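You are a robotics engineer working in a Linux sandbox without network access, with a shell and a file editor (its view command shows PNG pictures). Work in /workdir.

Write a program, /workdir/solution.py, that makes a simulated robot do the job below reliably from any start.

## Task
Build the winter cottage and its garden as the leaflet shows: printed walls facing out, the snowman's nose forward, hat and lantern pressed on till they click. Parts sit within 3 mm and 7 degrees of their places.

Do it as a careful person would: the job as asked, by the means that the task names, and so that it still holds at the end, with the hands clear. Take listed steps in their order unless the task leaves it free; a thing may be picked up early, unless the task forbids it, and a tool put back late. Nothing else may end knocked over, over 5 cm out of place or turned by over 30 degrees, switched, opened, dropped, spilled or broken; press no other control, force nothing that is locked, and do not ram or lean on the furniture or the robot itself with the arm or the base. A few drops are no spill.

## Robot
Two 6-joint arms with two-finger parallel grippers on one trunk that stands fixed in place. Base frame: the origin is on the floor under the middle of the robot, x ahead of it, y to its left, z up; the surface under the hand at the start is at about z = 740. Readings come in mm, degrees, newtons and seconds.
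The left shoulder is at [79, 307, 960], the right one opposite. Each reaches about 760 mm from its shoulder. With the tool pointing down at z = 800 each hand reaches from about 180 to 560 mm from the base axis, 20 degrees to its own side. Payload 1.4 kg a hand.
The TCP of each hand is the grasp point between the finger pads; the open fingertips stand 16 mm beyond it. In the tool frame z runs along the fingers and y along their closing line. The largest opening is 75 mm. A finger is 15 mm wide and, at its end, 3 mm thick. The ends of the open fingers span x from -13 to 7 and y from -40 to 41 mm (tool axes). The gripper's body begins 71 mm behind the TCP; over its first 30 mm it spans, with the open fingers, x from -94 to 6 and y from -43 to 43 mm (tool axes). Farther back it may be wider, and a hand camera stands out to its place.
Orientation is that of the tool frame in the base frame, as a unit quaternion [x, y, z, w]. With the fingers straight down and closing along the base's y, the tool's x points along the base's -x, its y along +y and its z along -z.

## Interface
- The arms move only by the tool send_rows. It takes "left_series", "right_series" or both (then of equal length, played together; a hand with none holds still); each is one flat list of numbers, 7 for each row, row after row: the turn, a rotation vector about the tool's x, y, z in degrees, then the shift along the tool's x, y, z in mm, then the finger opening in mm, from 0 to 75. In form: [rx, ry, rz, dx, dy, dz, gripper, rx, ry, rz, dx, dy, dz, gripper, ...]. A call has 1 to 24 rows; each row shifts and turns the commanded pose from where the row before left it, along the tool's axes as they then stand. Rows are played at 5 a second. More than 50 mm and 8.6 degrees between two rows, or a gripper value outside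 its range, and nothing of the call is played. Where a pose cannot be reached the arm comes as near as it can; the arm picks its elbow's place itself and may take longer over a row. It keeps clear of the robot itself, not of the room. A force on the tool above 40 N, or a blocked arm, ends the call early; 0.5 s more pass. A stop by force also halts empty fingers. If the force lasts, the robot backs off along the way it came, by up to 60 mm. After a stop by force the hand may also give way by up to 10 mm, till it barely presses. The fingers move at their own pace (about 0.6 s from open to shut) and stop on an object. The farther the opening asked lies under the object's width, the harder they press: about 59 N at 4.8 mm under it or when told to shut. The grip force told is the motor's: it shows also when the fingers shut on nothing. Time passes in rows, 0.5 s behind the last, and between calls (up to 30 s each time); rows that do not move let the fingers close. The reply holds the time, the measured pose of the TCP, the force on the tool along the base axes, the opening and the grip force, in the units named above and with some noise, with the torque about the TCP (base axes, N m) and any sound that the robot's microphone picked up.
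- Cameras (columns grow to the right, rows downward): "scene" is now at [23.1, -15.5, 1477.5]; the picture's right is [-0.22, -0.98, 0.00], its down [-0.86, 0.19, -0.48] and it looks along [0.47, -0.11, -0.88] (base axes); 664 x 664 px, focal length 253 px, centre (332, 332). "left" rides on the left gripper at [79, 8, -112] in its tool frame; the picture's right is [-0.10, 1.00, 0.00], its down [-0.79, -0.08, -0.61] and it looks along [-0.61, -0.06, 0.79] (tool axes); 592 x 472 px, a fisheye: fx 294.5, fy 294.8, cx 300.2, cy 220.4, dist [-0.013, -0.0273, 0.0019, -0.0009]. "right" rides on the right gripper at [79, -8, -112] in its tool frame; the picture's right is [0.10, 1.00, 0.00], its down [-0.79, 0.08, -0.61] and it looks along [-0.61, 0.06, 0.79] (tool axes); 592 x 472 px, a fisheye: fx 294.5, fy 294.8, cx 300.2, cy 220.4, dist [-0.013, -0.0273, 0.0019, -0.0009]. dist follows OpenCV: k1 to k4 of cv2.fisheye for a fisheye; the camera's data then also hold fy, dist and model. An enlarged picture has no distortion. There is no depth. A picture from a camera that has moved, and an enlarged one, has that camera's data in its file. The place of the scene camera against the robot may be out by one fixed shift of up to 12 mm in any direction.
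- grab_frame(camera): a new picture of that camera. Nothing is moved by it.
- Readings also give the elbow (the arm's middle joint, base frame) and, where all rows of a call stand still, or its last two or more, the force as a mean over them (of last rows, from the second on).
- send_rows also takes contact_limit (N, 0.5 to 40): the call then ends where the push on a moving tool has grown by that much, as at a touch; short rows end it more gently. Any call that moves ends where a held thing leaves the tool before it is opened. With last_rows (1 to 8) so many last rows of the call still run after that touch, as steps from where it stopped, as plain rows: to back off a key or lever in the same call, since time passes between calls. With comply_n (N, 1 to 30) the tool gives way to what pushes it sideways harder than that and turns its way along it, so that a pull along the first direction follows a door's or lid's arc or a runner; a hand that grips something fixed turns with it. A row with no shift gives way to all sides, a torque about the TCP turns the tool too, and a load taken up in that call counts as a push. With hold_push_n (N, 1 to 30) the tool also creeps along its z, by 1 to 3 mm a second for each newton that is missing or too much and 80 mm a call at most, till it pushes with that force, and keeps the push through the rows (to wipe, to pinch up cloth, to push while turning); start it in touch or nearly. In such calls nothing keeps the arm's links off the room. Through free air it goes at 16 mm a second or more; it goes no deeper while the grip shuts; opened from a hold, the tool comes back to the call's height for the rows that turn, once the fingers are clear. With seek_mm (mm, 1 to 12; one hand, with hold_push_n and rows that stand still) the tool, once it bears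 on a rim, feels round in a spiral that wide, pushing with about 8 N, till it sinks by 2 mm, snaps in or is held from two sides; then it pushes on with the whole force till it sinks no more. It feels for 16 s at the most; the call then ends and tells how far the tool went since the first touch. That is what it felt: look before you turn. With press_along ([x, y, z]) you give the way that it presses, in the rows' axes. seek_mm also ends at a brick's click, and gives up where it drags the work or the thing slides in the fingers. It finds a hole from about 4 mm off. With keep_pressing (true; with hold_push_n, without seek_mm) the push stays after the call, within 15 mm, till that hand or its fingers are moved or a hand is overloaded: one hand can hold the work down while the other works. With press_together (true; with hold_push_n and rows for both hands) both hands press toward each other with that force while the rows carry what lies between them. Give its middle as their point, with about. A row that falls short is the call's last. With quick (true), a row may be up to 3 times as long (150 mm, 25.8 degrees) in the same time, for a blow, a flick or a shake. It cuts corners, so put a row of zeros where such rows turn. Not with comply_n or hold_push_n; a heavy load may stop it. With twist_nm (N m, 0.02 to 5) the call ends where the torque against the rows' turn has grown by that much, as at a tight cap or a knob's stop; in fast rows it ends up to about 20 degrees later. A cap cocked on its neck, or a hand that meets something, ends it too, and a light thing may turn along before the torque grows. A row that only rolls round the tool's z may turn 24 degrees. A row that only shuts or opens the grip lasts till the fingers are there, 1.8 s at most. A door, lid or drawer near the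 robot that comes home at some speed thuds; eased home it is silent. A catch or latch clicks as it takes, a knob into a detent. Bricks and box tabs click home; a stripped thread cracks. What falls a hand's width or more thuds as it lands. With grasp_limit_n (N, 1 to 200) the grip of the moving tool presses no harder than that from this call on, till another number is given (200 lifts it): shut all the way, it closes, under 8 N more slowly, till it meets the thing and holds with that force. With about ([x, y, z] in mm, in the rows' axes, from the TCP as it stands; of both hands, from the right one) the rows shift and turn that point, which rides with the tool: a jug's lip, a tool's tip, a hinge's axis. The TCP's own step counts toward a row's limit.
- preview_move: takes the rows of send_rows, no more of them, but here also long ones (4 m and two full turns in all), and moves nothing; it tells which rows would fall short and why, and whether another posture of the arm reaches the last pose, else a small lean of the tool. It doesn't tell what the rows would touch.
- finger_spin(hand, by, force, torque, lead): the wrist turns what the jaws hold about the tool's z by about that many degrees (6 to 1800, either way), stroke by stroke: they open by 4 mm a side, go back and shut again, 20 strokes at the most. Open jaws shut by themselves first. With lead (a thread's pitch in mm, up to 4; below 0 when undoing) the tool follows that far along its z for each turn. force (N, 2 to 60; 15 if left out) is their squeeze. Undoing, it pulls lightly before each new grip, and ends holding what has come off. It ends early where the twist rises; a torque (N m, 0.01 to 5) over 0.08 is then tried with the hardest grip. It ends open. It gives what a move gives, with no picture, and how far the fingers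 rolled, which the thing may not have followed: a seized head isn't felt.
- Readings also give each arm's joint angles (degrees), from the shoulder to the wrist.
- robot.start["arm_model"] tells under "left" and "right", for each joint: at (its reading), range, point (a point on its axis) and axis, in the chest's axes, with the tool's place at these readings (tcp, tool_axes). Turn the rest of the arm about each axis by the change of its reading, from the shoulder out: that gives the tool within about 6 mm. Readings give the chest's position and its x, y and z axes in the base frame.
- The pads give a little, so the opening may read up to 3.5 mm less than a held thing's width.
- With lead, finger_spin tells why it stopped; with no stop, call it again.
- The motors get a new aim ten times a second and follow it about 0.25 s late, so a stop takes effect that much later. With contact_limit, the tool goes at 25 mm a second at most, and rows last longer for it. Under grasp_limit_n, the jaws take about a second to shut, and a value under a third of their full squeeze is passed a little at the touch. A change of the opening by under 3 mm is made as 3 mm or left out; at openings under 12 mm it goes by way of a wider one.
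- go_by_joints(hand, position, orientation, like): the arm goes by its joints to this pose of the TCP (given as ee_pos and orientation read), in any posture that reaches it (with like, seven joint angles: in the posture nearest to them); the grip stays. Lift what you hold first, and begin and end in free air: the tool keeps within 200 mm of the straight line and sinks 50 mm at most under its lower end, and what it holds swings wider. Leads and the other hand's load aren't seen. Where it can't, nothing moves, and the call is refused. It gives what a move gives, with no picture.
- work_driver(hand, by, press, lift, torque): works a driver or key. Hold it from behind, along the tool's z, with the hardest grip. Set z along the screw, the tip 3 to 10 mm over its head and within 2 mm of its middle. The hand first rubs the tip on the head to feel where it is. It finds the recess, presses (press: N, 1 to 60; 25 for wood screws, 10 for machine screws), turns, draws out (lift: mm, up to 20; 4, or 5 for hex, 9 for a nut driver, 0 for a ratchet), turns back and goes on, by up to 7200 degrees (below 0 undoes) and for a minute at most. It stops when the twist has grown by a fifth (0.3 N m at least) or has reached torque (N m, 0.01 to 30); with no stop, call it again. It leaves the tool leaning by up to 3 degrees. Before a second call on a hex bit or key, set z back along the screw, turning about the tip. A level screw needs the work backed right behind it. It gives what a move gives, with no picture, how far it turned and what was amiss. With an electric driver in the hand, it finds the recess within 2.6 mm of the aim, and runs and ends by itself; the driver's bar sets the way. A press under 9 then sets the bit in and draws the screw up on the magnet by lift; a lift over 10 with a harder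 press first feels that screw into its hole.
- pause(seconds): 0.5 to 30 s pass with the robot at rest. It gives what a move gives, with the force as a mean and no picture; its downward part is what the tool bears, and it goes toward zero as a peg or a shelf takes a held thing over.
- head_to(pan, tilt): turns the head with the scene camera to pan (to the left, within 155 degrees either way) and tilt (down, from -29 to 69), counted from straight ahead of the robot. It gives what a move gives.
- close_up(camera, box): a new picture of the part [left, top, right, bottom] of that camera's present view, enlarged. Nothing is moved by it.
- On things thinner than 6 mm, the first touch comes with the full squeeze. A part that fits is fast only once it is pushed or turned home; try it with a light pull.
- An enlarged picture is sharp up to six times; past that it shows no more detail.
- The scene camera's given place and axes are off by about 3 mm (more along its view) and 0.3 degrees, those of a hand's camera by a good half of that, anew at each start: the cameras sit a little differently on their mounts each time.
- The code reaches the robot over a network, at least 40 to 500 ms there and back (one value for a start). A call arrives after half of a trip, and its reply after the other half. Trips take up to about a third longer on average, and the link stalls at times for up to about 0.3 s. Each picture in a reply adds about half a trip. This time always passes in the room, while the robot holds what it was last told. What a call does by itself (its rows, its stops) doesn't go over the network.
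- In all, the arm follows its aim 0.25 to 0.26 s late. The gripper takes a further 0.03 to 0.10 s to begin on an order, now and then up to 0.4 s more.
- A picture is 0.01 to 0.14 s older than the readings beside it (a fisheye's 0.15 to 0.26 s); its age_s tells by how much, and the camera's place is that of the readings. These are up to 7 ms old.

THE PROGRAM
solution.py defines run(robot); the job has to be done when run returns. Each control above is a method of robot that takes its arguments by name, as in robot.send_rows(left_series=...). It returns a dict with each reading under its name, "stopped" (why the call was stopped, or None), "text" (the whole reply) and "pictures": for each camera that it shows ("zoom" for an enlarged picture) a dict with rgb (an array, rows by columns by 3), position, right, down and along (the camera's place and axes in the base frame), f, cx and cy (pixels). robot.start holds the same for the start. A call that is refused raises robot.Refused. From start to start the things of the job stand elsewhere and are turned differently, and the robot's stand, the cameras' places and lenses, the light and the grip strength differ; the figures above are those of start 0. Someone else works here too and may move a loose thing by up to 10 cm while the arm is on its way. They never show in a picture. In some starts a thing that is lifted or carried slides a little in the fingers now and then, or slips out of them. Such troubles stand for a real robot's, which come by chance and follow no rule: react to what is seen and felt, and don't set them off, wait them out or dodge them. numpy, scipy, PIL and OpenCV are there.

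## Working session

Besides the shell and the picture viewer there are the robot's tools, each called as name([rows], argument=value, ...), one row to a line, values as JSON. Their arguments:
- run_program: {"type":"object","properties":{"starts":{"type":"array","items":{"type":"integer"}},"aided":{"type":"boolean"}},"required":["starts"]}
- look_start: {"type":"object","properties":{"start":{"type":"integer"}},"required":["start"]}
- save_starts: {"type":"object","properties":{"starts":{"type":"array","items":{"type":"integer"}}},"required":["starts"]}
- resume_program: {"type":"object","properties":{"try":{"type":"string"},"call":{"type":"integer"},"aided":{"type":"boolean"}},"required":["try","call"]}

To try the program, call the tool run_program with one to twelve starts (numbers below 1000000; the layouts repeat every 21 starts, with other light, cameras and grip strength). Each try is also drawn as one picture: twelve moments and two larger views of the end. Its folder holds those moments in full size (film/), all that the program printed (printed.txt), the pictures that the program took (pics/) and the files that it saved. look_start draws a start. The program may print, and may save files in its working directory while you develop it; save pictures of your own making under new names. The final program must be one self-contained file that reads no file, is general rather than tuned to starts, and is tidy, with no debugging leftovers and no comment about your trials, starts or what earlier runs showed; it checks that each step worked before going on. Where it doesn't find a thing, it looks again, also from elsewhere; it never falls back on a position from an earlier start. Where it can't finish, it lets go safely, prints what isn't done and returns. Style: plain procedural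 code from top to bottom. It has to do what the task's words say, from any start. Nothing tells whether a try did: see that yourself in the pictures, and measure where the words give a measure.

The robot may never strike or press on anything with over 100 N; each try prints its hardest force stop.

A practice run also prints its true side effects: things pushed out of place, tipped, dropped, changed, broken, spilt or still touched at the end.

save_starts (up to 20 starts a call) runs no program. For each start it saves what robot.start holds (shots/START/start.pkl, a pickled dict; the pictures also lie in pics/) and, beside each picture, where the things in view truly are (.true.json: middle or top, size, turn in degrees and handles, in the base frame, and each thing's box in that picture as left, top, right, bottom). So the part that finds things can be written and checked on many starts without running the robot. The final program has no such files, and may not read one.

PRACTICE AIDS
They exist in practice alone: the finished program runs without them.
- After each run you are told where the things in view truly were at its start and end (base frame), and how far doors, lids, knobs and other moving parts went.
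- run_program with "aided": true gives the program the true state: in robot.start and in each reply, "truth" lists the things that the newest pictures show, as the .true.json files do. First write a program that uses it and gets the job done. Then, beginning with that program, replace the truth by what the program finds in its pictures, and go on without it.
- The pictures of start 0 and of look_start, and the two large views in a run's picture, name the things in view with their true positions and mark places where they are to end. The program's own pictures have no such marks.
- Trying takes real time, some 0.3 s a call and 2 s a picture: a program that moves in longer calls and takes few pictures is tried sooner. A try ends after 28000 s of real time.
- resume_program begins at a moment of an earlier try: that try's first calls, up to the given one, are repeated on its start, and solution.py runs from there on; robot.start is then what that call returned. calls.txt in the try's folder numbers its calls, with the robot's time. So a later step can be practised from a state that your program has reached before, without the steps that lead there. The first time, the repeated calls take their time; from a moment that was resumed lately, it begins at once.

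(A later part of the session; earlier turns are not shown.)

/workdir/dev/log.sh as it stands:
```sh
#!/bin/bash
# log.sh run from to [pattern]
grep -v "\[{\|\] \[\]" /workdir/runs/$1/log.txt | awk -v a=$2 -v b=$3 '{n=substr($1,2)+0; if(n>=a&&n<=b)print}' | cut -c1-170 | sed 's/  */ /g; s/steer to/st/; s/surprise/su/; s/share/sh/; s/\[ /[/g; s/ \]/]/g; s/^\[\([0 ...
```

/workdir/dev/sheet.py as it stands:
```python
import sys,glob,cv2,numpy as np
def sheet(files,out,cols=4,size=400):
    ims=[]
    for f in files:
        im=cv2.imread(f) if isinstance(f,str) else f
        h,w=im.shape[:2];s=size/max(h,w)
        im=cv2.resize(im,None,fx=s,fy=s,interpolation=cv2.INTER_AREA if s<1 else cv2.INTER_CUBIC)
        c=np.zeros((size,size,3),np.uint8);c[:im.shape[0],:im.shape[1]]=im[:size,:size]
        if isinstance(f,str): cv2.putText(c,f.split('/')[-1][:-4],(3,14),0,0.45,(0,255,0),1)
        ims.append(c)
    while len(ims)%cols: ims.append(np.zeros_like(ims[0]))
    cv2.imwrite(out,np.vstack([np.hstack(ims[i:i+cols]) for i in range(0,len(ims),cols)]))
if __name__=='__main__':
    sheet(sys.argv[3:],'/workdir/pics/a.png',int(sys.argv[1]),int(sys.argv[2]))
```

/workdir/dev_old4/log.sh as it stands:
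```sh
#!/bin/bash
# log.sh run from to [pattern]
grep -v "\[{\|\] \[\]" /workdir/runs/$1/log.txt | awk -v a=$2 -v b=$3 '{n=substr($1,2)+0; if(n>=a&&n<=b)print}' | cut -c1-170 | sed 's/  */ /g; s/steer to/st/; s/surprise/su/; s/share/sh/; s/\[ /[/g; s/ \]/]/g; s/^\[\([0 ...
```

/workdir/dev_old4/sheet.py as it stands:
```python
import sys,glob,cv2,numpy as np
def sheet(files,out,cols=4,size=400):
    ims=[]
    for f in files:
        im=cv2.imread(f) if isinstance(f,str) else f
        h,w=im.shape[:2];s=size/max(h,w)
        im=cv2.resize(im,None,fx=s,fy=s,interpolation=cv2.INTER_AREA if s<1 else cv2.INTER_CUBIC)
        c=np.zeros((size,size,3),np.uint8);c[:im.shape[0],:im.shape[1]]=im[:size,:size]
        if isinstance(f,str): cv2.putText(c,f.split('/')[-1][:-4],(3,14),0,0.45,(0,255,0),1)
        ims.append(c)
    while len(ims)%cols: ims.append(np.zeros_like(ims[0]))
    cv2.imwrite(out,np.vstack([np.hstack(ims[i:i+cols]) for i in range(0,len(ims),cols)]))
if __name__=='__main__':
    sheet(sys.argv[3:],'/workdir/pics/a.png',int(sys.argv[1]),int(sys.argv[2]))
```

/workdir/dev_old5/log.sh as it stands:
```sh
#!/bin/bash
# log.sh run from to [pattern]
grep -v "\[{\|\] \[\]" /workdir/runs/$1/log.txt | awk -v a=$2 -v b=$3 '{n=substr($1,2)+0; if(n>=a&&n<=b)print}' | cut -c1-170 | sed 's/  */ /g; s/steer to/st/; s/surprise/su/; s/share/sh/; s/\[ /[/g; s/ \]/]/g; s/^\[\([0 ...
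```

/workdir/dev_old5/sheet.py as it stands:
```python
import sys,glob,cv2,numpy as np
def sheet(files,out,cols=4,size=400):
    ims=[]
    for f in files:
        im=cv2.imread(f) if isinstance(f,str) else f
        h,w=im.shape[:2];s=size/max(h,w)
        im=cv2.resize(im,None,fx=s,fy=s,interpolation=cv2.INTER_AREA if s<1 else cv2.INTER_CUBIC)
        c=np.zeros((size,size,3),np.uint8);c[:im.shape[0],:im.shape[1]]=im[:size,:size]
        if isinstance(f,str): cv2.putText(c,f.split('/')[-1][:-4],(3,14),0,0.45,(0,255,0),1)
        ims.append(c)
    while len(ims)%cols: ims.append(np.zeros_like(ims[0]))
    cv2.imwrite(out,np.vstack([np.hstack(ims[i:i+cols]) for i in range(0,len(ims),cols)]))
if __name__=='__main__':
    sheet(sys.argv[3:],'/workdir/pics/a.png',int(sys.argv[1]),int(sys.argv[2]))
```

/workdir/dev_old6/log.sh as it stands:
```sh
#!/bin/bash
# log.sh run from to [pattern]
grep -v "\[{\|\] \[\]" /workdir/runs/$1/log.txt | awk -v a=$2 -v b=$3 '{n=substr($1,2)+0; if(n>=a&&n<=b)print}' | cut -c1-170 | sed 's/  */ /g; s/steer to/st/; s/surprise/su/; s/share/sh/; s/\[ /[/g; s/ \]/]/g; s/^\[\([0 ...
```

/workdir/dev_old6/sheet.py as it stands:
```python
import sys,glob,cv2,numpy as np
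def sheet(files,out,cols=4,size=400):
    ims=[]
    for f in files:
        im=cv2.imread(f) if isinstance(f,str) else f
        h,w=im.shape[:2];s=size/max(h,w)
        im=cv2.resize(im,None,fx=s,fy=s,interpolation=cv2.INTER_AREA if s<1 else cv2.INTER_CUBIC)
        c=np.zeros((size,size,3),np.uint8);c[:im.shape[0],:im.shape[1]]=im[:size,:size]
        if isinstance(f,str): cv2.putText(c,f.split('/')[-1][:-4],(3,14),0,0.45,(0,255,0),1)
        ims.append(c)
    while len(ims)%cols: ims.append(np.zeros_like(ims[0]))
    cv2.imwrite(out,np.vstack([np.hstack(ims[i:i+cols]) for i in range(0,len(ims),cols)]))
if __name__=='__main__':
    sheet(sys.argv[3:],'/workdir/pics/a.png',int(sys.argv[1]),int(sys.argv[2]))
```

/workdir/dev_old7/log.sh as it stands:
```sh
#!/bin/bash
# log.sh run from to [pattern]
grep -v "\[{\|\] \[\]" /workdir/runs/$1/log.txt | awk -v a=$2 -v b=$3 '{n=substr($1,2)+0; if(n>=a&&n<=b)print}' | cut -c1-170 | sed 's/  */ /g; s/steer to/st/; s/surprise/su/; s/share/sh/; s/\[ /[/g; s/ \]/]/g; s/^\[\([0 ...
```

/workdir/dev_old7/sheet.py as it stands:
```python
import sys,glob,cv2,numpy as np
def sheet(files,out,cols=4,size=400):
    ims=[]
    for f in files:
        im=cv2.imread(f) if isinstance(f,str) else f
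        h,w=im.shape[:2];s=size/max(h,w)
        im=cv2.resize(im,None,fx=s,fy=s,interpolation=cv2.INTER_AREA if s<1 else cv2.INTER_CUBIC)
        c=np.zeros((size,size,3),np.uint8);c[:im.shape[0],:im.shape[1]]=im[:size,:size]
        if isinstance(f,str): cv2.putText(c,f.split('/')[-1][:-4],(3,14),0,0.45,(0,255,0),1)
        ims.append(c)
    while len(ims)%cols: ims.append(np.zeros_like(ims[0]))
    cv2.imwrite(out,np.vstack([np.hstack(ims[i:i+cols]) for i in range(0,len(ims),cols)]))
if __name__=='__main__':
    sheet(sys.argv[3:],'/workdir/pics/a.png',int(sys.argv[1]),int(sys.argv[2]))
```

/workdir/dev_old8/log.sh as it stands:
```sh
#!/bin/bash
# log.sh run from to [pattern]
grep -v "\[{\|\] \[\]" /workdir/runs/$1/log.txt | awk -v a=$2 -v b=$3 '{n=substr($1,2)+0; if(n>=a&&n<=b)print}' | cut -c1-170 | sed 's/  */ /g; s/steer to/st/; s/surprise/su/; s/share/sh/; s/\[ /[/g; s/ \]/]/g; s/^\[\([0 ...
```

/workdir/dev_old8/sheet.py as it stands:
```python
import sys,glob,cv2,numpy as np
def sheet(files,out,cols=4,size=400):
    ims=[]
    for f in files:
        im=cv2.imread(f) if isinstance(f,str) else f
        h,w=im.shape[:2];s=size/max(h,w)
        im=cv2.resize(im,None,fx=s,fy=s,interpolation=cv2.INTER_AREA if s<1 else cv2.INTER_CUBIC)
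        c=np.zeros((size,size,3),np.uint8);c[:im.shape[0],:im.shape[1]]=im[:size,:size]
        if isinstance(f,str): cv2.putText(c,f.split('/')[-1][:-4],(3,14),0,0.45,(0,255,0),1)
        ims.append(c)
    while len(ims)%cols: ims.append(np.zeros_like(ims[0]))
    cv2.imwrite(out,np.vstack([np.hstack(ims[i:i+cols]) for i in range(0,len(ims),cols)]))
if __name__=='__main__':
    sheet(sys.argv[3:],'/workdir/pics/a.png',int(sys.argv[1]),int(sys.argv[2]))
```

```bash
cd /workdir; cat dev/act.py
```

```text
# ---------------------------------------------------------------- taking and setting down

DEPTHS = {"tea light": RECESS_DEPTH, "roof": 6, "snowman head": 24, "hat": 7, "lantern": 6}  # how far each goes in
CLICKED = ("hat", "lantern")
PINNED = ("snowman head",) + CLICKED
GUESSES = [(0, 0), (0, 0), (0.9, 0), (-0.9, 0), (0, 0.8), (0, -0.8), (0, 0), (1.7, 0), (-1.7, 0), (0.8, 0.8),
           (-0.8, -0.8), (0.8, -0.8), (-0.8, 0.8), (0, 0)]
HOVER = 4.0


def load_of(cell, arm):
    return cell["things"][arm["holds"]]


def load_pose(cell, arm):
    return tool_pose(arm) @ load_of(cell, arm)["grip"]


def roomy_opening(cell, arm, name, tool, width, least):
    """How far the fingers can be opened round a part of this width, with the tool at this pose."""
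    maps, openings = room_maps(cell, [name]), np.minimum(width + np.arange(least, 18, 3), 75)
    costs = [pose_costs(arm, tool[None], opening, maps, 2)[0] - 0.1 * opening for opening in openings]
    return float(openings[np.argmin(costs)])


def raised(cell, arm, tool, rise):
    return in_reach(arm, off_trunk(cell, arm, lifted(tool, rise)))


def over_part(cell, arm, thing, tool, gap, least):
    """The tool's pose, lifted till the fingertips clear a part by the gap."""
    top = apply(thing["T"], thing["form"]["corners"])[:, 2].max()
    return raised(cell, arm, tool, max(top + gap - apply(tool, (0, 0, 16))[2], least))


def lined_up(kind, grip, planned, pad):
    """A part's pose in the hand once the pads have lined it up; planned is the tool's pose in the part's axes."""
    pinch = np.array([0, 0, pad])
    if kind not in BALLS:
        grip = shifted(grip, pinch, np.hstack([0, 0, 0, np.cross(grip[:3, :3] @ planned[:3, 1], (0, 1, 0))]))
    return pose(None, (0, -apply(grip @ planned, pinch)[1], 0)) @ grip


def grasp(cell, name, arm, tool):
    """Looks at a part from above and grips it. Tells whether the hand then holds it."""
    thing, before = cell["things"][name], cell["things"][name]["T"]
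    planned = inv(before) @ tool
    _, pad, width, squeeze = hold_of(thing["kind"], planned)
    opening = roomy_opening(cell, arm, name, tool, width, 11)
    park(cell, arm)
    if not (travel(cell, arm, over_part(cell, arm, thing, tool, 10, 35), opening) and sight_part(cell, arm, name)):
        if thing["T"] is None or thing["on"] or apart(thing, before, thing["T"])[1] < 5:
            thing["failed takes"].append((arm["hand"], tool))
        return False
    tool = thing["T"] @ planned
    if not np.isfinite(pose_costs(arm, tool[None], opening - 4, room_maps(cell, [name]), 3)[0]):
        say("NO ROOM", name)
        thing["failed takes"].append((arm["hand"], tool))
        return False
    start = tool_pose(arm)
    high = start[2, 3] - tool[2, 3]
    over = raised(cell, arm, tool, high - 6)
    follow(cell, arm, np.vstack([between(start, over, eased(0)), between(over, tool, eased(high / 14))]))
    within, limit = (1.8, 5) if thing["kind"] in FLAT + ("roof",) else (1.3, 4)
    if inch(cell, arm, tool, (0, 0, pad), within, per_degree=0.5) < limit:
        got = set_fingers(cell, arm, 0, grasp_limit_n=squeeze)
        say("gripped", name, got, DEV["last"][arm["hand"] + "_grip_force"])
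        if max(1.3, 0.98 * width - 3.3 - len(thing["failed takes"])) < got < width + 3.5:
            grip = lined_up(thing["kind"], inv(tool_pose(arm)) @ thing["T"], planned, pad)
            haunts = [(thing["on"], inv(cell["things"][thing["on"]]["T"]) @ thing["T"])] if thing["on"] else []
            thing.update(grip=grip, gripped=grip, pad=pad, width=width, trim=np.zeros(3), touches=0, showed=0, slid=False,
                         haunts=haunts, on=arm["hand"])
            arm["holds"] = name
            return True
        set_fingers(cell, arm, opening)
    say("MISSED", name)
    thing["failed takes"].append((arm["hand"], tool))
    glide(cell, arm, raised(cell, arm, tool_pose(arm), high), 10)
    return False


def work_loose(cell, arm, up):
    """Twists and rocks a held part that sticks in its board, while the hand pulls toward the pose up."""
    foot = load_pose(cell, arm)
    poses = [shifted(up, foot[:3, 3], np.radians(np.hstack([0, 0, 0, angle * axis])))
             for axis in (foot[:3, 2], foot[:3, 0]) for angle in 3 * np.sin(np.linspace(0, 2 * np.pi, 11))]
    follow(cell, arm, poses, np.zeros((len(poses), 3)))
    glide(cell, arm, up, 6)


def take(cell, name, arm, tool):
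    """Grips a part and lifts it; one that won't come out of its board is left there. Tells whether the hand holds it."""
    thing, board = cell["things"][name], cell["things"][name]["on"]
    if not grasp(cell, name, arm, tool):
        return False
    start = tool_pose(arm)
    up = off_trunk(cell, arm, lifted(start, 18))
    glide(cell, arm, up, 6)
    if board and tool_pose(arm)[2, 3] < start[2, 3] + 9:
        say("STUCK", name, tool_pose(arm)[2, 3] - start[2, 3])
        cell["things"][board]["shifted"] = True
        work_loose(cell, arm, up)
        if tool_pose(arm)[2, 3] < start[2, 3] + 9:
            failed = thing["failed takes"] + [(arm["hand"], tool)]
            glide(cell, arm, start, 4)
            let_go(cell, arm, *thing["haunts"][0])
            thing["failed takes"] = failed
    return arm["holds"] is not None


def nearest_likeness(cell, arm, on, place):
    """A place, turned to where the hand can best set its load down, and the cost of that."""
    thing = load_of(cell, arm)
    places = place @ likenesses(thing["kind"])
    tools = pose_on(cell, on, places) @ inv(thing["grip"])
    maps, opening = room_maps(cell), min(thing["width"] + 7, 75)
    costs = np.min([pose_costs(arm, tools, opening, maps), 15 + pose_costs(arm, tools, opening - 3, maps, 3),
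                    50 + strain(arm, tools, 3)], 0)
    return places[costs.argmin()], costs.min()


def clear_rise(cell, form, goal):
    """How far over its goal a part is clear of everything."""
    points = apply(goal, form["skin"][:, :3])
    return (height_at(widened(height_map(cell), 4), points) - points[:, 2]).max()


def learn_touch(cell, arm, high):
    """The held part has landed so many mm too early: it lies lower in the hand, mostly along the line of sight."""
    thing, ray = load_of(cell, arm), load_pose(cell, arm)[:3, 3] - camera_pose(arm)[:3, 3]
    way = 1.7 * ray * ray[2] / (ray @ ray) + (0, 0, 0.16)
    thing["touches"] += 1
    step = -high * tool_pose(arm)[:3, :3].T @ way / (thing["touches"] * way[2] + 0.36)
    thing.update(trim=thing["trim"] + step, grip=pose(None, step) @ thing["grip"])
    say("touch %.1f trim" % high, thing["trim"].round(1))


def learn_swing(cell, arm, goal, along):
    """The held part's foot has stayed on a rim while the hand went so many mm along: the part has swung in the fingers."""
    thing, tool = load_of(cell, arm), tool_pose(arm)
    pinch = np.array([0, 0, thing["pad"]])
    angle = along / (apply(tool, pinch)[2] - load_pose(cell, arm)[2, 3])
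    twist = np.hstack([0, 0, 0, angle * goal_axes(cell, arm, goal)[:3, 1] @ tool[:3, :3]])
    thing.update(grip=shifted(thing["grip"], pinch, twist), gripped=shifted(thing["gripped"], pinch, twist))
    say("SWING %.1f" % np.degrees(angle))


def look_at_both(cell, arm, on, place, closely=True, wary=False):
    """Finds a place against the camera and, closely, the held part in the hand. Returns the place's pose, or None."""
    thing, goal = load_of(cell, arm), pose_on(cell, on, place)
    views = [hand_view(cell, arm)]
    if closely:
        views.append(hand_view(cell, arm, np.vstack([around(thing["form"], T, 4) for T in (goal, load_pose(cell, arm))])))
    if on is None:
        sight_boards(cell, arm, views[0], goal[:3, 3])
    elif not sight_board(cell, arm, views, on if on in BOARDS else "base", goal[:3, 3]):
        return None
    elif closely and on not in BOARDS:
        found = sight_thing(cell, arm, views[1], on, cell["things"][on]["T"], spread((0.4, 0.4, 0.1), (0.1, 0.1, 0.01)))
        cell["things"][on]["T"] = found["T"]
    if closely:
        sight_load(cell, arm, dict(views[1], T=camera_pose(arm)), wary)
    return pose_on(cell, on, place)


def goal_axes(cell, arm, goal):
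    """The pose of the part's leading end at its goal, with y along the fingers' closing line and z up."""
    thing = load_of(cell, arm)
    across = (goal @ inv(thing["grip"]))[:3, 1] * (1, 1, 0)
    if thing["kind"] in FLAT:
        across = goal[:3, 1] * np.copysign(1, across @ goal[:3, 1] + 0.3)
    across /= np.linalg.norm(across)
    end = (0, 0, -PEG_DEPTH if thing["kind"] in FLAT else 0)
    return pose(np.stack([np.cross(across, (0, 0, 1)), across, (0, 0, 1)], 1), apply(goal, end))


def off_goal(cell, arm, goal):
    """How far the held part's leading end is from its goal: along, across, up."""
    axes = goal_axes(cell, arm, goal)
    return (inv(axes) @ load_pose(cell, arm) @ inv(goal) @ axes)[:3, 3]


def tool_for(cell, arm, goal, row):
    """The tool's pose, and the part's leading end in its axes, for a row.

    A row tells that end's place (along, across and up from its goal), and may add the part's tilt and roll.
    """
    axes, row = goal_axes(cell, arm, goal), np.hstack([row, 0, 0])
    tool = inv(axes) @ goal @ inv(load_of(cell, arm)["grip"])
    return axes @ pose(turn("y", row[3]) @ turn("x", row[4]), row[:3]) @ tool, inv(tool)[:3, 3]


def steer(cell, arm, goal, *stops):
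    """Moves the held part from stop to stop: (row, steps to take, push in N by then). Returns where it then is."""
    poses, pushes = [tool_pose(arm)], [np.zeros(3)]
    for row, count, push in stops:
        T, spot = tool_for(cell, arm, goal, row)
        poses += list(between(poses[-1], T, np.arange(1, count + 1) / count, spot))
        pushes += list(np.linspace(pushes[-1], push, count + 1)[1:])
    follow(cell, arm, poses[1:], np.array(pushes[1:]) @ goal_axes(cell, arm, goal)[:3, :3].T, spot)
    off = off_goal(cell, arm, goal)
    say("steer to", np.round(stops[-1][0], 1), "off", off.round(1), DEV["last"][arm["hand"] + "_contact_force"], arm["width"])
    return off


def hover(cell, arm, goal, row):
    """Glides to where the shoulder alone will lower the held part to this row."""
    T, spot = tool_for(cell, arm, goal, row)
    glide(cell, arm, stand(arm) @ forward(arm["hand"], on_arc(arm, joints_for(arm, T), spot, HOVER)), 6)


def dip(cell, arm, goal, row, within):
    """Lines the hovering part up over this row, and lowers it till it lands or is a little past it.

    Returns where it then is, or None if the arm doesn't get it there.
    """
    T, spot = tool_for(cell, arm, goal, row)
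    if inch(cell, arm, T, spot, within, HOVER, 0.35 if load_of(cell, arm)["kind"] in FLAT else 0.16) > 6:
        say("NO DIP")
        return None
    q, high = link_angles(arm), off_goal(cell, arm, goal)[2] - row[2] + 2
    play(cell, arm, [on_arc(arm, q, spot, -high * share) for share in (0.2, 0.45, 0.7, 1)],
         np.outer((0, 0, 0, 0.7), (0, 0, -1)), spot)
    say("dip to", np.round(row, 1), "off", off_goal(cell, arm, goal).round(1))
    return off_goal(cell, arm, goal)


def pass_gables(cell, arm, goal):
    """Lowers a side wall between the gables, one corner first. Tells whether it got between them."""
    for attempt, s in enumerate(slants(cell, arm, goal, [(-3 * s, 0, 60, 6 * s) for s in (1, -1)])[:, 3].tolist() * 3):
        s, back = np.sign(s), 3 + attempt // 2
        hover(cell, arm, goal, (-back * s, 0, 65, 6 * s))
        if dip(cell, arm, goal, (-back * s, 0, 65, 6 * s), 1.0) is None:
            continue
        off = steer(cell, arm, goal, ((-back * s, 0, 60, 6 * s), 2, (0, 0, 0)), ((0.3 * s, 0, 60, 6 * s), 3, (0.3 * s, 0, 0)),
                    ((0.6 * s, 0, 53, 3.5 * s), 4, (0.3 * s, 0, 0)), ((0, 0, 47, 1.5 * s), 2, (0, 0, -0.5)))
        if off[2] < 52:
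            steer(cell, arm, goal, ((0, 0, 22), 5, (0, 0, 0)))
            return True
        steer(cell, arm, goal, ((off[0], off[1], 70, 3 * s), 4, (0, 0, 0)))
    return False


def slants(cell, arm, goal, rows):
    """Those of these rows that leave the hand most room, the best first."""
    tools = np.array([tool_for(cell, arm, goal, row)[0] for row in rows])
    costs = pose_costs(arm, tools, arm["width"], room_maps(cell), 2)
    order = np.argsort(costs, kind="stable")
    return np.array(rows, float)[order[costs[order] <= costs.min() + 4]]


def first_touch(cell, arm, goal, attempt):
    """The row at which a part is to touch: upright over its goal, or aslant and beside it, to be slid in."""
    kind = load_of(cell, arm)["kind"]
    depth = DEPTHS.get(kind, PEG_DEPTH)
    if kind in FLAT:
        tilt, back = (2, 1.2) if kind == "side wall" else (4, 2.5)
        rows = [(-back * s, -2.2 * side, depth + 0.13 + 0.35 * tilt, tilt * s, -5 * side)
                for s, side in ((1, 1), (-1, -1), (-1, 1), (1, -1))]
    elif kind in PINNED or kind == "roof" or attempt % 3 == 0:
        return np.hstack([GUESSES[attempt if kind in PINNED else attempt // 3], depth, 0, 0])
    else:
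        roll = 3.5 if kind == "tea light" else 5
        rows = [(0, -2 * side, depth + 0.9, 0, -roll * side) for side in (1, -1)]
    rows = slants(cell, arm, goal, rows)
    return rows[attempt % len(rows)]


def slide_in(cell, arm, goal, row, depth):
    """Slides a part that stands aslant beside its slot or hole across till it hooks in, then rights it."""
    along, across, rim, tilt, roll = row
    s, side = np.sign(tilt), -np.sign(across)
    return steer(cell, arm, goal, ((along, 1.5 * side, rim - 2, tilt, roll), 5, (0, 2.2 * side, -1.2)),
                 ((along, 0.3 * side, rim - 3.5, tilt, roll), 2, (0, 0.7 * side, -1.5)),
                 ((s, 0, rim - 3.5, tilt, roll / 2), 3, (1.5 * s, 0, -1.2)),
                 ((s, 0, depth - 5), 3, (s, 0, -1.2)), ((0, 0, depth - 6), 2, (0, 0, -1.5)))


def seat(cell, arm, goal, off):
    """Lowers a part that has gone in to the bottom, with a wiggle where it sticks. Returns where it then is."""
    wiggles = 0
    while wiggles < 2 and np.hypot(*off[:2]) < 8:
        before, (x, y), z = off[2], off[:2] / 2, max(off[2] - 7, -2)
        if before > 7:
            off = steer(cell, arm, goal, ((0, 0, z), 3, (0, 0, -0.5)))
        else:
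            off = steer(cell, arm, goal, ((x, y, -2), 3, (0, 0, -2)), ((x, y, -2), 1, (0, 0, -3)))
            if off[2] < 1.5 or arm["holds"] in CLICKED:
                break
        if off[2] > before - 2 or before <= 7:
            ways, z = [(1, 0), (0, 1), (-1, 0), (0, -1), (0.5, 0), (0, 0)], max(off[2] - 5, -2)
            off = steer(cell, arm, goal, *[((x, y, z, x, y), 2, (1.5 * x, 1.5 * y, -3)) for x, y in ways])
            wiggles += 1 + (off[2] < 1.5)
    return off


def press_home(cell, arm, goal):
    """Presses the held part straight down till it clicks; harder only if it stays in line. Tells whether it clicked."""
    for force, astray in ((12, 4.5), (18, 3.5), (25, 3.5)):
        x, y, z = off_goal(cell, arm, goal)
        if arm["snapped"] or np.hypot(x, y) > astray or z < -3.5:
            break
        steer(cell, arm, goal, *[((x / 2, y / 2, -1), count, (0, 0, -push)) for count, push in ((7, force), (2, force), (4, 1))])
    return arm["snapped"]


def entered(cell, arm, off):
    """Whether the held part has sunk past the rim of its slot or hole, or the tip of its pin."""
    kind = load_of(cell, arm)["kind"]
    return off[2] < DEPTHS.get(kind, PEG_DEPTH) - (3.3 if kind in PINNED else 2.6)


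def try_fit(cell, arm, goal, row, depth, first):
    """Sets the hovering part down at this row and feels whether it goes in. Returns where it then is, or None."""
    off = dip(cell, arm, goal, row, 1.0 if row[4] else 0.5)
    if off is None:
        return None
    if not row[4]:
        landed, off = off, steer(cell, arm, goal, ((off[0], off[1], depth - 6), 3, (0, 0, -1)))
        if "tree" in arm["holds"] and abs(off[0] - landed[0]) > 2.5 and off[2] > depth - 4:
            learn_swing(cell, arm, goal, off[0] - landed[0])
            off = off_goal(cell, arm, goal)
        if not entered(cell, arm, off) and off[2] < depth + 4:
            learn_touch(cell, arm, off[2] - depth + (1.2 if arm["holds"] in PINNED else 0.4))
        return off
    learn_touch(cell, arm, np.clip(off[2] - row[2], -2.5, 4))
    if first and abs(off[2] - row[2]) > 1.5:
        hover(cell, arm, goal, row)
        dip(cell, arm, goal, row, 1.0)
    return slide_in(cell, arm, goal, row, depth)


def insert(cell, arm, on, place):
    """Works the held part into a slot or hole, or onto a pin. Tells whether it went in."""
    kind, goal = load_of(cell, arm)["kind"], pose_on(cell, on, place)
    depth = DEPTHS.get(kind, PEG_DEPTH)
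    if kind == "side wall" and clear_rise(cell, cell["forms"][kind], goal) > 40 and not pass_gables(cell, arm, goal):
        return False
    arm["snapped"], troubles = False, 0
    for attempt in range(len(GUESSES) if kind in PINNED else 8):
        row = first_touch(cell, arm, goal, attempt)
        hover(cell, arm, goal, row)
        goal = look_at_both(cell, arm, on, place, attempt > 0 or kind in PINNED, attempt > 2 and attempt % 2 or troubles)
        if goal is None:
            return False
        off = try_fit(cell, arm, goal, row, depth, attempt == 0)
        if off is None or np.hypot(*off[:2]) > (5.5 if kind in PINNED and entered(cell, arm, off) else 8):
            troubles += 1
        elif entered(cell, arm, off):
            off = seat(cell, arm, goal, off)
            if press_home(cell, arm, goal) if kind in CLICKED else off[2] < min(2.5, 0.45 * depth) and np.hypot(*off[:2]) < 5:
                say("IN", arm["holds"], "attempt", attempt, "high %.1f" % off_goal(cell, arm, goal)[2])
                return True
            troubles += 1 + (kind in CLICKED)
        off = off_goal(cell, arm, goal)
        steer(cell, arm, goal, ((off[0], off[1], depth + 6), 2 + int(abs(depth + 6 - off[2]) / 4), (0, 0, 0)))
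        if troubles > 2:
            break
    return False


def let_go(cell, arm, on, place):
    """Opens the fingers round the part, which now stands in this place, and lifts them clear of it."""
    name, thing = arm["holds"], load_of(cell, arm)
    play(cell, arm, [link_angles(arm)] * 2, np.outer((1, 0), (0, 0, -1)))
    set_fingers(cell, arm, roomy_opening(cell, arm, name, tool_pose(arm), thing["width"], 8))
    thing.update(T=pose_on(cell, on, place), on=on if on in BOARDS or on is None else "base", haunts=[], fallen=False)
    thing["failed takes"], thing["not at"], arm["holds"] = [], [], None
    glide(cell, arm, over_part(cell, arm, thing, tool_pose(arm), 8, 25), 12)


def put(cell, arm, on, place, again=True):
    """Carries the held part to a place on a board, a pin or the table, and leaves it there. Tells whether it did."""
    thing = load_of(cell, arm)
    place = nearest_likeness(cell, arm, on, place)[0]
    goal = pose_on(cell, on, place)
    there = travel(cell, arm, in_reach(arm, lifted(goal, clear_rise(cell, thing["form"], goal) + 11) @ inv(thing["grip"])))
    thing["haunts"] = [(on, place)] if on else []
    seen = there and look_at_both(cell, arm, on, place) is not None
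    if there and not seen and again and find_board_again(cell, on if on in BOARDS else "base"):
        return put(cell, arm, on, place, False)
    done = seen and (on is None or insert(cell, arm, on, place))
    if done and on is None:
        hover(cell, arm, goal, (0, 0, 1))
        steer(cell, arm, goal, ((0, 0, -2), 4, (0, 0, -0.5)))
    if done:
        let_go(cell, arm, on, place)
    else:
        say("GAVE UP", arm["holds"])
        at_goal = np.linalg.norm((goal - pose_on(cell, *STEPS[arm["holds"]]))[:3, 3]) < 3
        thing["failed puts" if at_goal else "failed stops"].append((arm["hand"], goal @ inv(thing["grip"])))
    return done


def set_aside(cell, arm):
    """Puts the held part down wherever the hand can."""
    name, thing, maps = arm["holds"], load_of(cell, arm), room_maps(cell)
    stops = stopovers(cell, name, maps)
    costs = [nearest_likeness(cell, arm, on, place)[1] + 4 * (place[2, 2] < 0.99) for on, place in stops]
    for k in np.argsort(costs)[:5]:
        if arm["holds"] and costs[k] < 50:
            put(cell, arm, *stops[k])
    if arm["holds"]:
        say("DUMP", name)
        T = at_rest(thing["form"], load_pose(cell, arm)[:3, :3], TABLE + 1)
        T[:2, 3] = (free_spots(cell, name, maps, 1) or [middle_of(thing)])[0][:2]
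        travel(cell, arm, lifted(T, max(0, clear_rise(cell, thing["form"], T))) @ inv(thing["grip"]))
        let_go(cell, arm, None, T)
        thing.update(last=T, T=None, fallen=True)


def note_drop(cell):
    """Notes where a part has left a hand, and lifts the hand clear. Near a slot or hole the part may have stuck in it."""
    for arm in cell["arms"].values():
        if arm["holds"]:
            thing, last = load_of(cell, arm), load_pose(cell, arm)
            say("LOST", arm["holds"], arm["width"], last[:3, 3])
            haunts = [haunt for haunt in thing["haunts"] if np.linalg.norm((pose_on(cell, *haunt) - last)[:3, 3]) < 30]
            thing.update(last=last, T=None, on=None, haunts=haunts, fallen=True)
            arm["holds"] = None
            glide(cell, arm, raised(cell, arm, tool_pose(arm), 40), 12)
```

```bash
cd /workdir; dev/log.sh 033_start120 375 470 | grep -v "fit base" | cut -c1-190
```

```text
376 fit held teal tree sh 0.75 n 124 col 0.00 su 1.0 d [0.6 0.4 -0.5] [-0. 0.2 -0.]
378 inch 0.16 [-0.1 0. -0.1 -0. 0. 0.]
379 dip to [0. 0. 10. 0. 0.] off [-0. -0.9 7.6]
380 st [-0. -0.9 4.] off [0.3 -0.8 0.9] [5.0, 1.9, 1.2] 23.1
381 st [0.2 -0.4 -2.] off [0.1 -1.4 -1.5] [-1.2, 0.1, 4.7] 23.1
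381 IN teal tree attempt 0 high -1.5
386 fit teal tree sh 0.74 n 123 col 0.86 su 0.4 d [0. -0.2 -0.3] [-0. 0. 0.]
386 check teal tree shift 0.3 angle 0.0 True
386 RESULT teal tree True
387 CHECKPOINT gold tree cpu 45 MB 230
387 plan gold tree right goal 6.2 [-18. 46. 96. -1. 91. 1.]
391 fit gold tree sh 0.48 n 154 col 0.82 su 2.3 d [-6.5 2.3 0.2] [-0.1 0. 0.]
391 fit gold tree sh 0.53 n 154 col 0.84 su 1.4 d [-0.8 -0.4 1.5] [-0.1 -0.1 0.]
392 inch 1.38 [-0.8 -0.9 0.7 -0. -0.1 -0.1]
393 inch 0.61 [-0.3 0.1 0.5 0.1 -0.1 0.1] asked [0. 0. 0. 0. -0.35 0.] got [-0.07 0.03 0.02 -0.09 -0.52 0.]
394 gripped gold tree 20.1 19.3
396 STOPPED stopped in row 11 (right hand): the held thing left the tool; the commanded pose is now the measured one
396 TEXT heard: thud
398 LOST gold tree 0.0 [576.07 -407.84 855.6]
407 search gold tree None 0.53 [651.11 -414.35 764.74] None
410 fit holder sh 0.94 n 174 su 0.7 d [0. -1. -0.2] [-0.1 0.1 -0.2]
411 fit gold tree sh 0.36 n 190 col 0.37 su 1.6 d [-0.2 -4. -2.8] [-2.1 2.1 -6.3]
411 fit gold tree sh 0.36 n 199 col 0.34 su 2.3 d [0.8 -6.2 -3.1] [5.9 3.2 8.6]
411 other gold tree 0.47 against 0.20 [56. 2. 140.]
414 fit gold tree sh 0.49 n 199 col 0.71 su 0.9 d [-2.1 1.6 -0.8] [2.5 3. 1.3]
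414 fit gold tree sh 0.48 n 175 col 0.66 su 1.5 d [2.4 1.5 3.6] [4.3 5. 2.1]
414 other gold tree 0.60 against 0.49 [2. 1. 2.]
414 fit gold tree sh 0.51 n 199 col 0.73 su 2.1 d [-3.3 -0.9 8.] [0.1 0.5 1.9]
416 ASTRAY right wanted [-9.9 53.2 74.4 16.1 101.8 53.1] off [-0. 0.3 0.7 -0.6 -0. -0.1] 6.3
420 fit gold tree sh 0.47 n 122 col 0.48 su 2.2 d [-1.2 0.8 -2.6] [-0.2 -0.1 -1.5]
420 fit gold tree sh 0.46 n 119 col 0.48 su 4.0 d [-0. 3.9 -6.1] [-0.4 0.9 -1.]
420 other gold tree 0.50 against 0.32 [15. 16. 5.]
423 fit holder sh 0.94 n 110 su 0.5 d [0.1 -1.2 0.8] [-0.1 -0.1 -0.1]
424 fit gold tree sh 0.58 n 163 col 0.42 su 1.5 d [2.6 4.4 1.] [-2.8 -1.4 3.7]
424 fit gold tree sh 0.65 n 163 col 0.45 su 1.0 d [-1.9 0.5 -1.9] [-2.9 -1.5 3.8]
426 fit holder sh 0.86 n 352 su 0.7 d [-1. -0.7 -0.4] [0. 0. -0.]
426 search gold tree [577.49 -409.36 740.] 0.32 [664.97 -454.9 759.04] None
429 fit holder sh 0.97 n 157 su 0.7 d [1.2 -0.6 0.5] [-0.1 -0.1 0.]
430 fit gold tree sh 0.37 n 185 col 0.48 su 1.1 d [3.3 -2.6 -0.7] [0.9 0.3 0.]
430 fit gold tree sh 0.44 n 196 col 0.52 su 1.7 d [0.9 -0.5 4.7] [-7.3 -3.9 -3.5]
430 other gold tree 0.29 against 0.34 [27. 13. 27.]
433 fit gold tree sh 0.30 n 198 col 0.46 su 1.5 d [1.8 0.2 1.8] [0.1 -0.2 -0.2]
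433 fit gold tree sh 0.31 n 198 col 0.51 su 2.7 d [1.8 3.9 0.1] [-0.6 -0.4 0.8]
433 other gold tree 0.24 against 0.26 [23. 9. 26.]
435 fit holder sh 0.88 n 286 su 0.7 d [-0.2 0.6 0.4] [0. -0.1 -0.1]
435 search gold tree [580. -439.18 740.] 0.21 [636.94 -437.17 760.51] None
437 fit holder sh 0.84 n 105 su 0.6 d [0.1 -0.7 0.5] [-0.1 -0.1 -0.1]
438 fit gold tree sh 0.53 n 129 col 0.27 su 2.6 d [4.1 5.9 4.3] [-3.5 6.4 -8.8]
438 fit gold tree sh 0.40 n 97 col 0.26 su 2.1 d [0.5 5.2 2.] [-3.2 7.2 -7.6]
438 other gold tree 0.16 against 0.20 [49. 8. 122.]
440 search gold tree [580. -269.18 740.] 0.17 [520.91 508.91 757.27] None
444 fit rack sh 0.67 n 685 su 1.1 d [-2.5 2.5 -0.4] [0.1 0.2 0.1]
445 fit gold tree sh 0.22 n 176 col 0.12 su 2.2 d [1.9 4.6 2.6] [7.6 1.2 -9.1]
445 fit gold tree sh 0.27 n 175 col 0.09 su 2.1 d [3.6 -3.1 0.4] [7.4 1.1 -9.6]
445 other gold tree 0.09 against 0.05 [253. 261. 96.]
450 search gold tree [580. -99.18 740.] 0.15 [559.82 490.09 759.78] None
453 fit holder sh 0.94 n 433 su 1.0 d [1.6 0.9 -0.2] [0. 0. 0.4]
453 search gold tree [410. -439.18 740.] 0.14 [630.87 -409.04 740.05] None
455 search gold tree [410. -269.18 740.] 0.18 [324.37 -145.7 754.51] None
458 fit gold tree sh 0.24 n 180 col 0.22 su 1.8 d [-2.6 -0.9 -2.8] [-10.2 3.6 -1.]
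458 fit gold tree sh 0.23 n 173 col 0.28 su 2.1 d [0.3 -2.4 -4.5] [-10.9 3.2 -3.9]
458 other gold tree 0.24 against 0.12 [453. 431. 81.]
460 search gold tree [410. -99.18 740.] 0.19 [394.49 -341.15 750.93] None
463 fit holder sh 0.89 n 317 su 0.3 d [-0.6 -0. -0.] [-0. 0. -0.1]
464 fit gold tree sh 0.27 n 166 col 0.34 su 0.8 d [-1. 1. 0.5] [4.1 -2.2 -0.7]
464 fit gold tree sh 0.28 n 160 col 0.31 su 0.9 d [0.5 -0.9 -1.] [4.9 -2.6 0.2]
464 other gold tree 0.17 against 0.16 [31. 65. 92.]
469 fit rack sh 0.80 n 746 su 0.8 d [0.9 -1.3 0.5] [-0. -0.1 0.3]
469 search gold tree [580. 70.82 740.] 0.09 [724.26 259.96 755.23] None
```

```bash
cd /workdir; ls runs/033_start120/fit_0{391,411,414,420,424}*; python3 dev/sheet.py 4 420 runs/033_start120/fit_0{391,411,414,420,424}*gold* ; sed -n '/^39[3-7]/p' runs/033_start120/calls.txt | cut -c1-300; cat /tmp/t3_*.txt
```

```text
runs/033_start120/fit_0391_gold_tree.jpg
runs/033_start120/fit_0411_gold_tree.jpg
runs/033_start120/fit_0414_gold_tree.jpg
runs/033_start120/fit_0420_gold_tree.jpg
runs/033_start120/fit_0424_gold_tree.jpg
393 791.7 s send_rows
394 793.8 s send_rows
395 796.3 s send_rows
396 800.0 s send_rows
397 801.1 s go_by_joints
```

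View /workdir/pics/a.png

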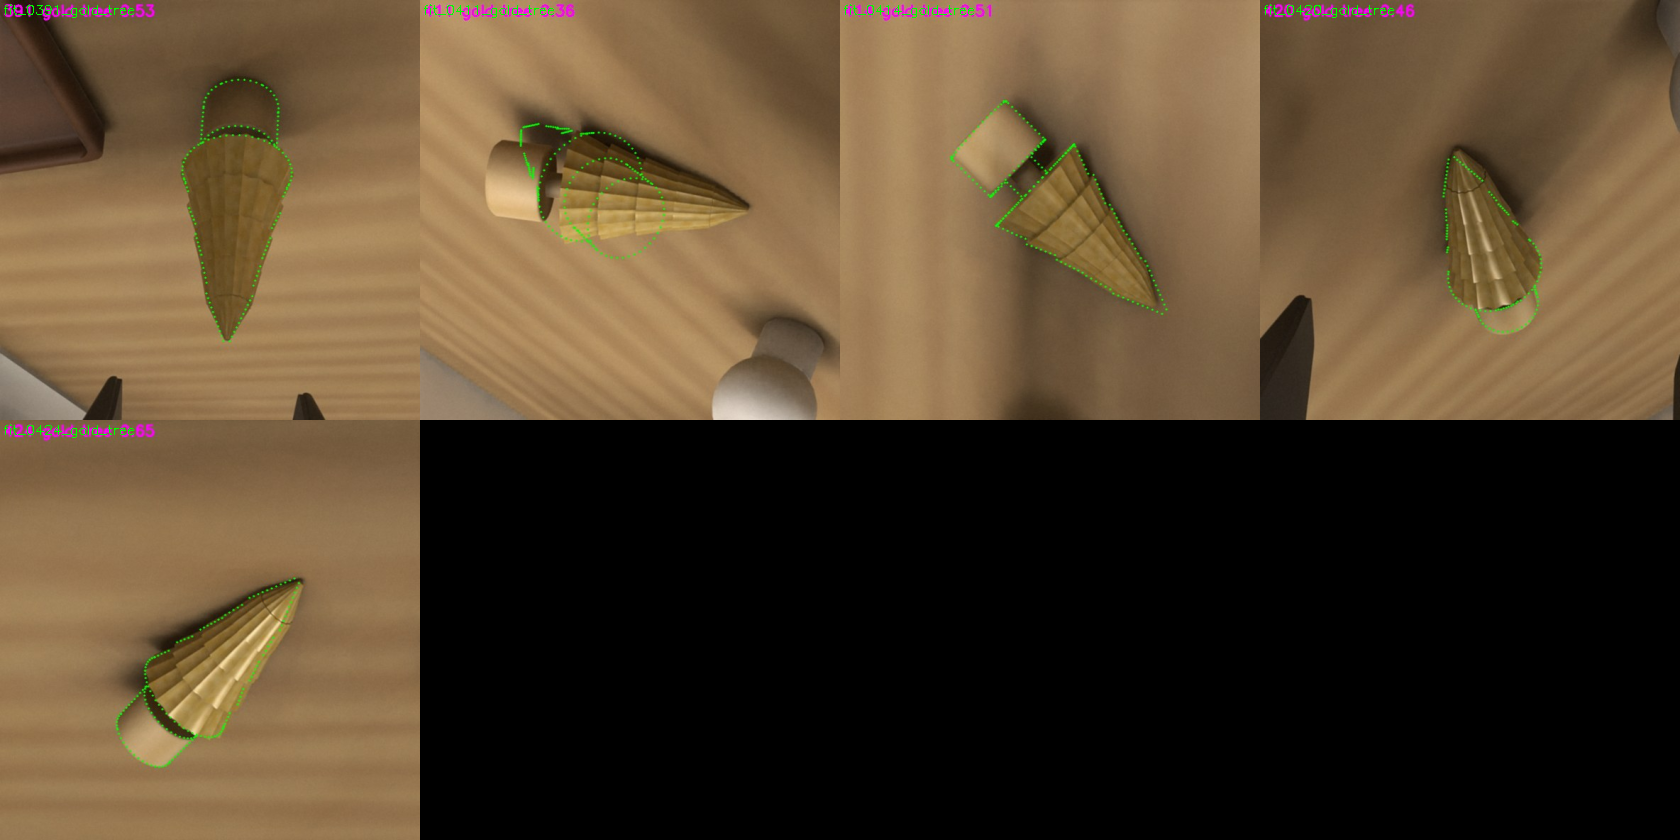

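```bash
cd /workdir; for d in runs/02[5-9]_start* runs/03[0-3]_start*; do [ -f $d/log.txt ] && grep -q "LOST" $d/log.txt && { echo "== $d: $(tail -1 $d/printed.txt | cut -c1-100)"; grep "LOST" $d/log.txt | cut -c1-100; }; done; grep -n "NO PLAN\|RESULT gold\|plan gold" runs/033_start120/log.txt | head -20;  cat /tmp/t3_*.txt
```

```text
== runs/029_start29: not done: window gable, side wall 1, roof, lamp post, lantern
[182 462s] LOST side wall 1 0.0
[623 1536s] LOST lamp post 4.7
== runs/029_start38: not done: green tree, teal tree, gold tree
[504 878s] LOST teal tree 0.0
[578 1000s] LOST teal tree 0.0
[1136 2013s] LOST gold tree 0.0
== runs/029_start39: not done: snowman head, hat
[301 620s] LOST green tree 0.0
== runs/033_start115: not done: lantern, gate post 1, gate post 2, fence 1, fence 2, fence 3, fence 4
[648 1261s] LOST lantern 0.0 [300.25 -31.37 859.98]
== runs/033_start120: not done: gold tree
[398 803s] LOST gold tree 0.0 [ 576.07 -407.84  855.6 ]
324:[387 779s] plan gold tree right goal 6.2 [-18.  46.  96.  -1.  91.   1.]
421:[512 1117s] RESULT gold tree False
723:[860 1766s] NO PLAN gold tree
724:[860 1766s] RESULT gold tree False
0 0 [([534.0, -133.0], np.float64(-89.4)), ([547.0, 133.0], np.float64(-91.3)), ([550.0, -371.0], np.float64(-89.8))] [] 9s
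2 2 [([440.0, -46.0], np.float64(-95.5)), ([444.0, 209.0], np.float64(-86.8)), ([454.0, -301.0], np.float64(-90.4))] ['tea light:5?'] 8s
4 4 [([381.0, -67.0], np.float64(-89.7)), ([443.0, 214.0], np.float64(-91.6)), ([407.0, -322.0], np.float64(-89.6))] ['tea light:12?'] 10s
1 1 [([496.0, -125.0], np.float64(-87.4)), ([542.0, 138.0], np.float64(-89.4)), ([536.0, -363.0], np.float64(-90.0))] [] 11s
3 3 [([404.0, -63.0], np.float64(-97.5)), ([456.0, 214.0], np.float64(-84.9)), ([452.0, -311.0], np.float64(-89.9))] ['tea light:9?'] 9s
8 8 [([454.0, -71.0], np.float64(-98.2)), ([482.0, 213.0], np.float64(-91.8)), ([444.0, -317.0], np.float64(-90.9))] ['tea light:2?'] 8s
```

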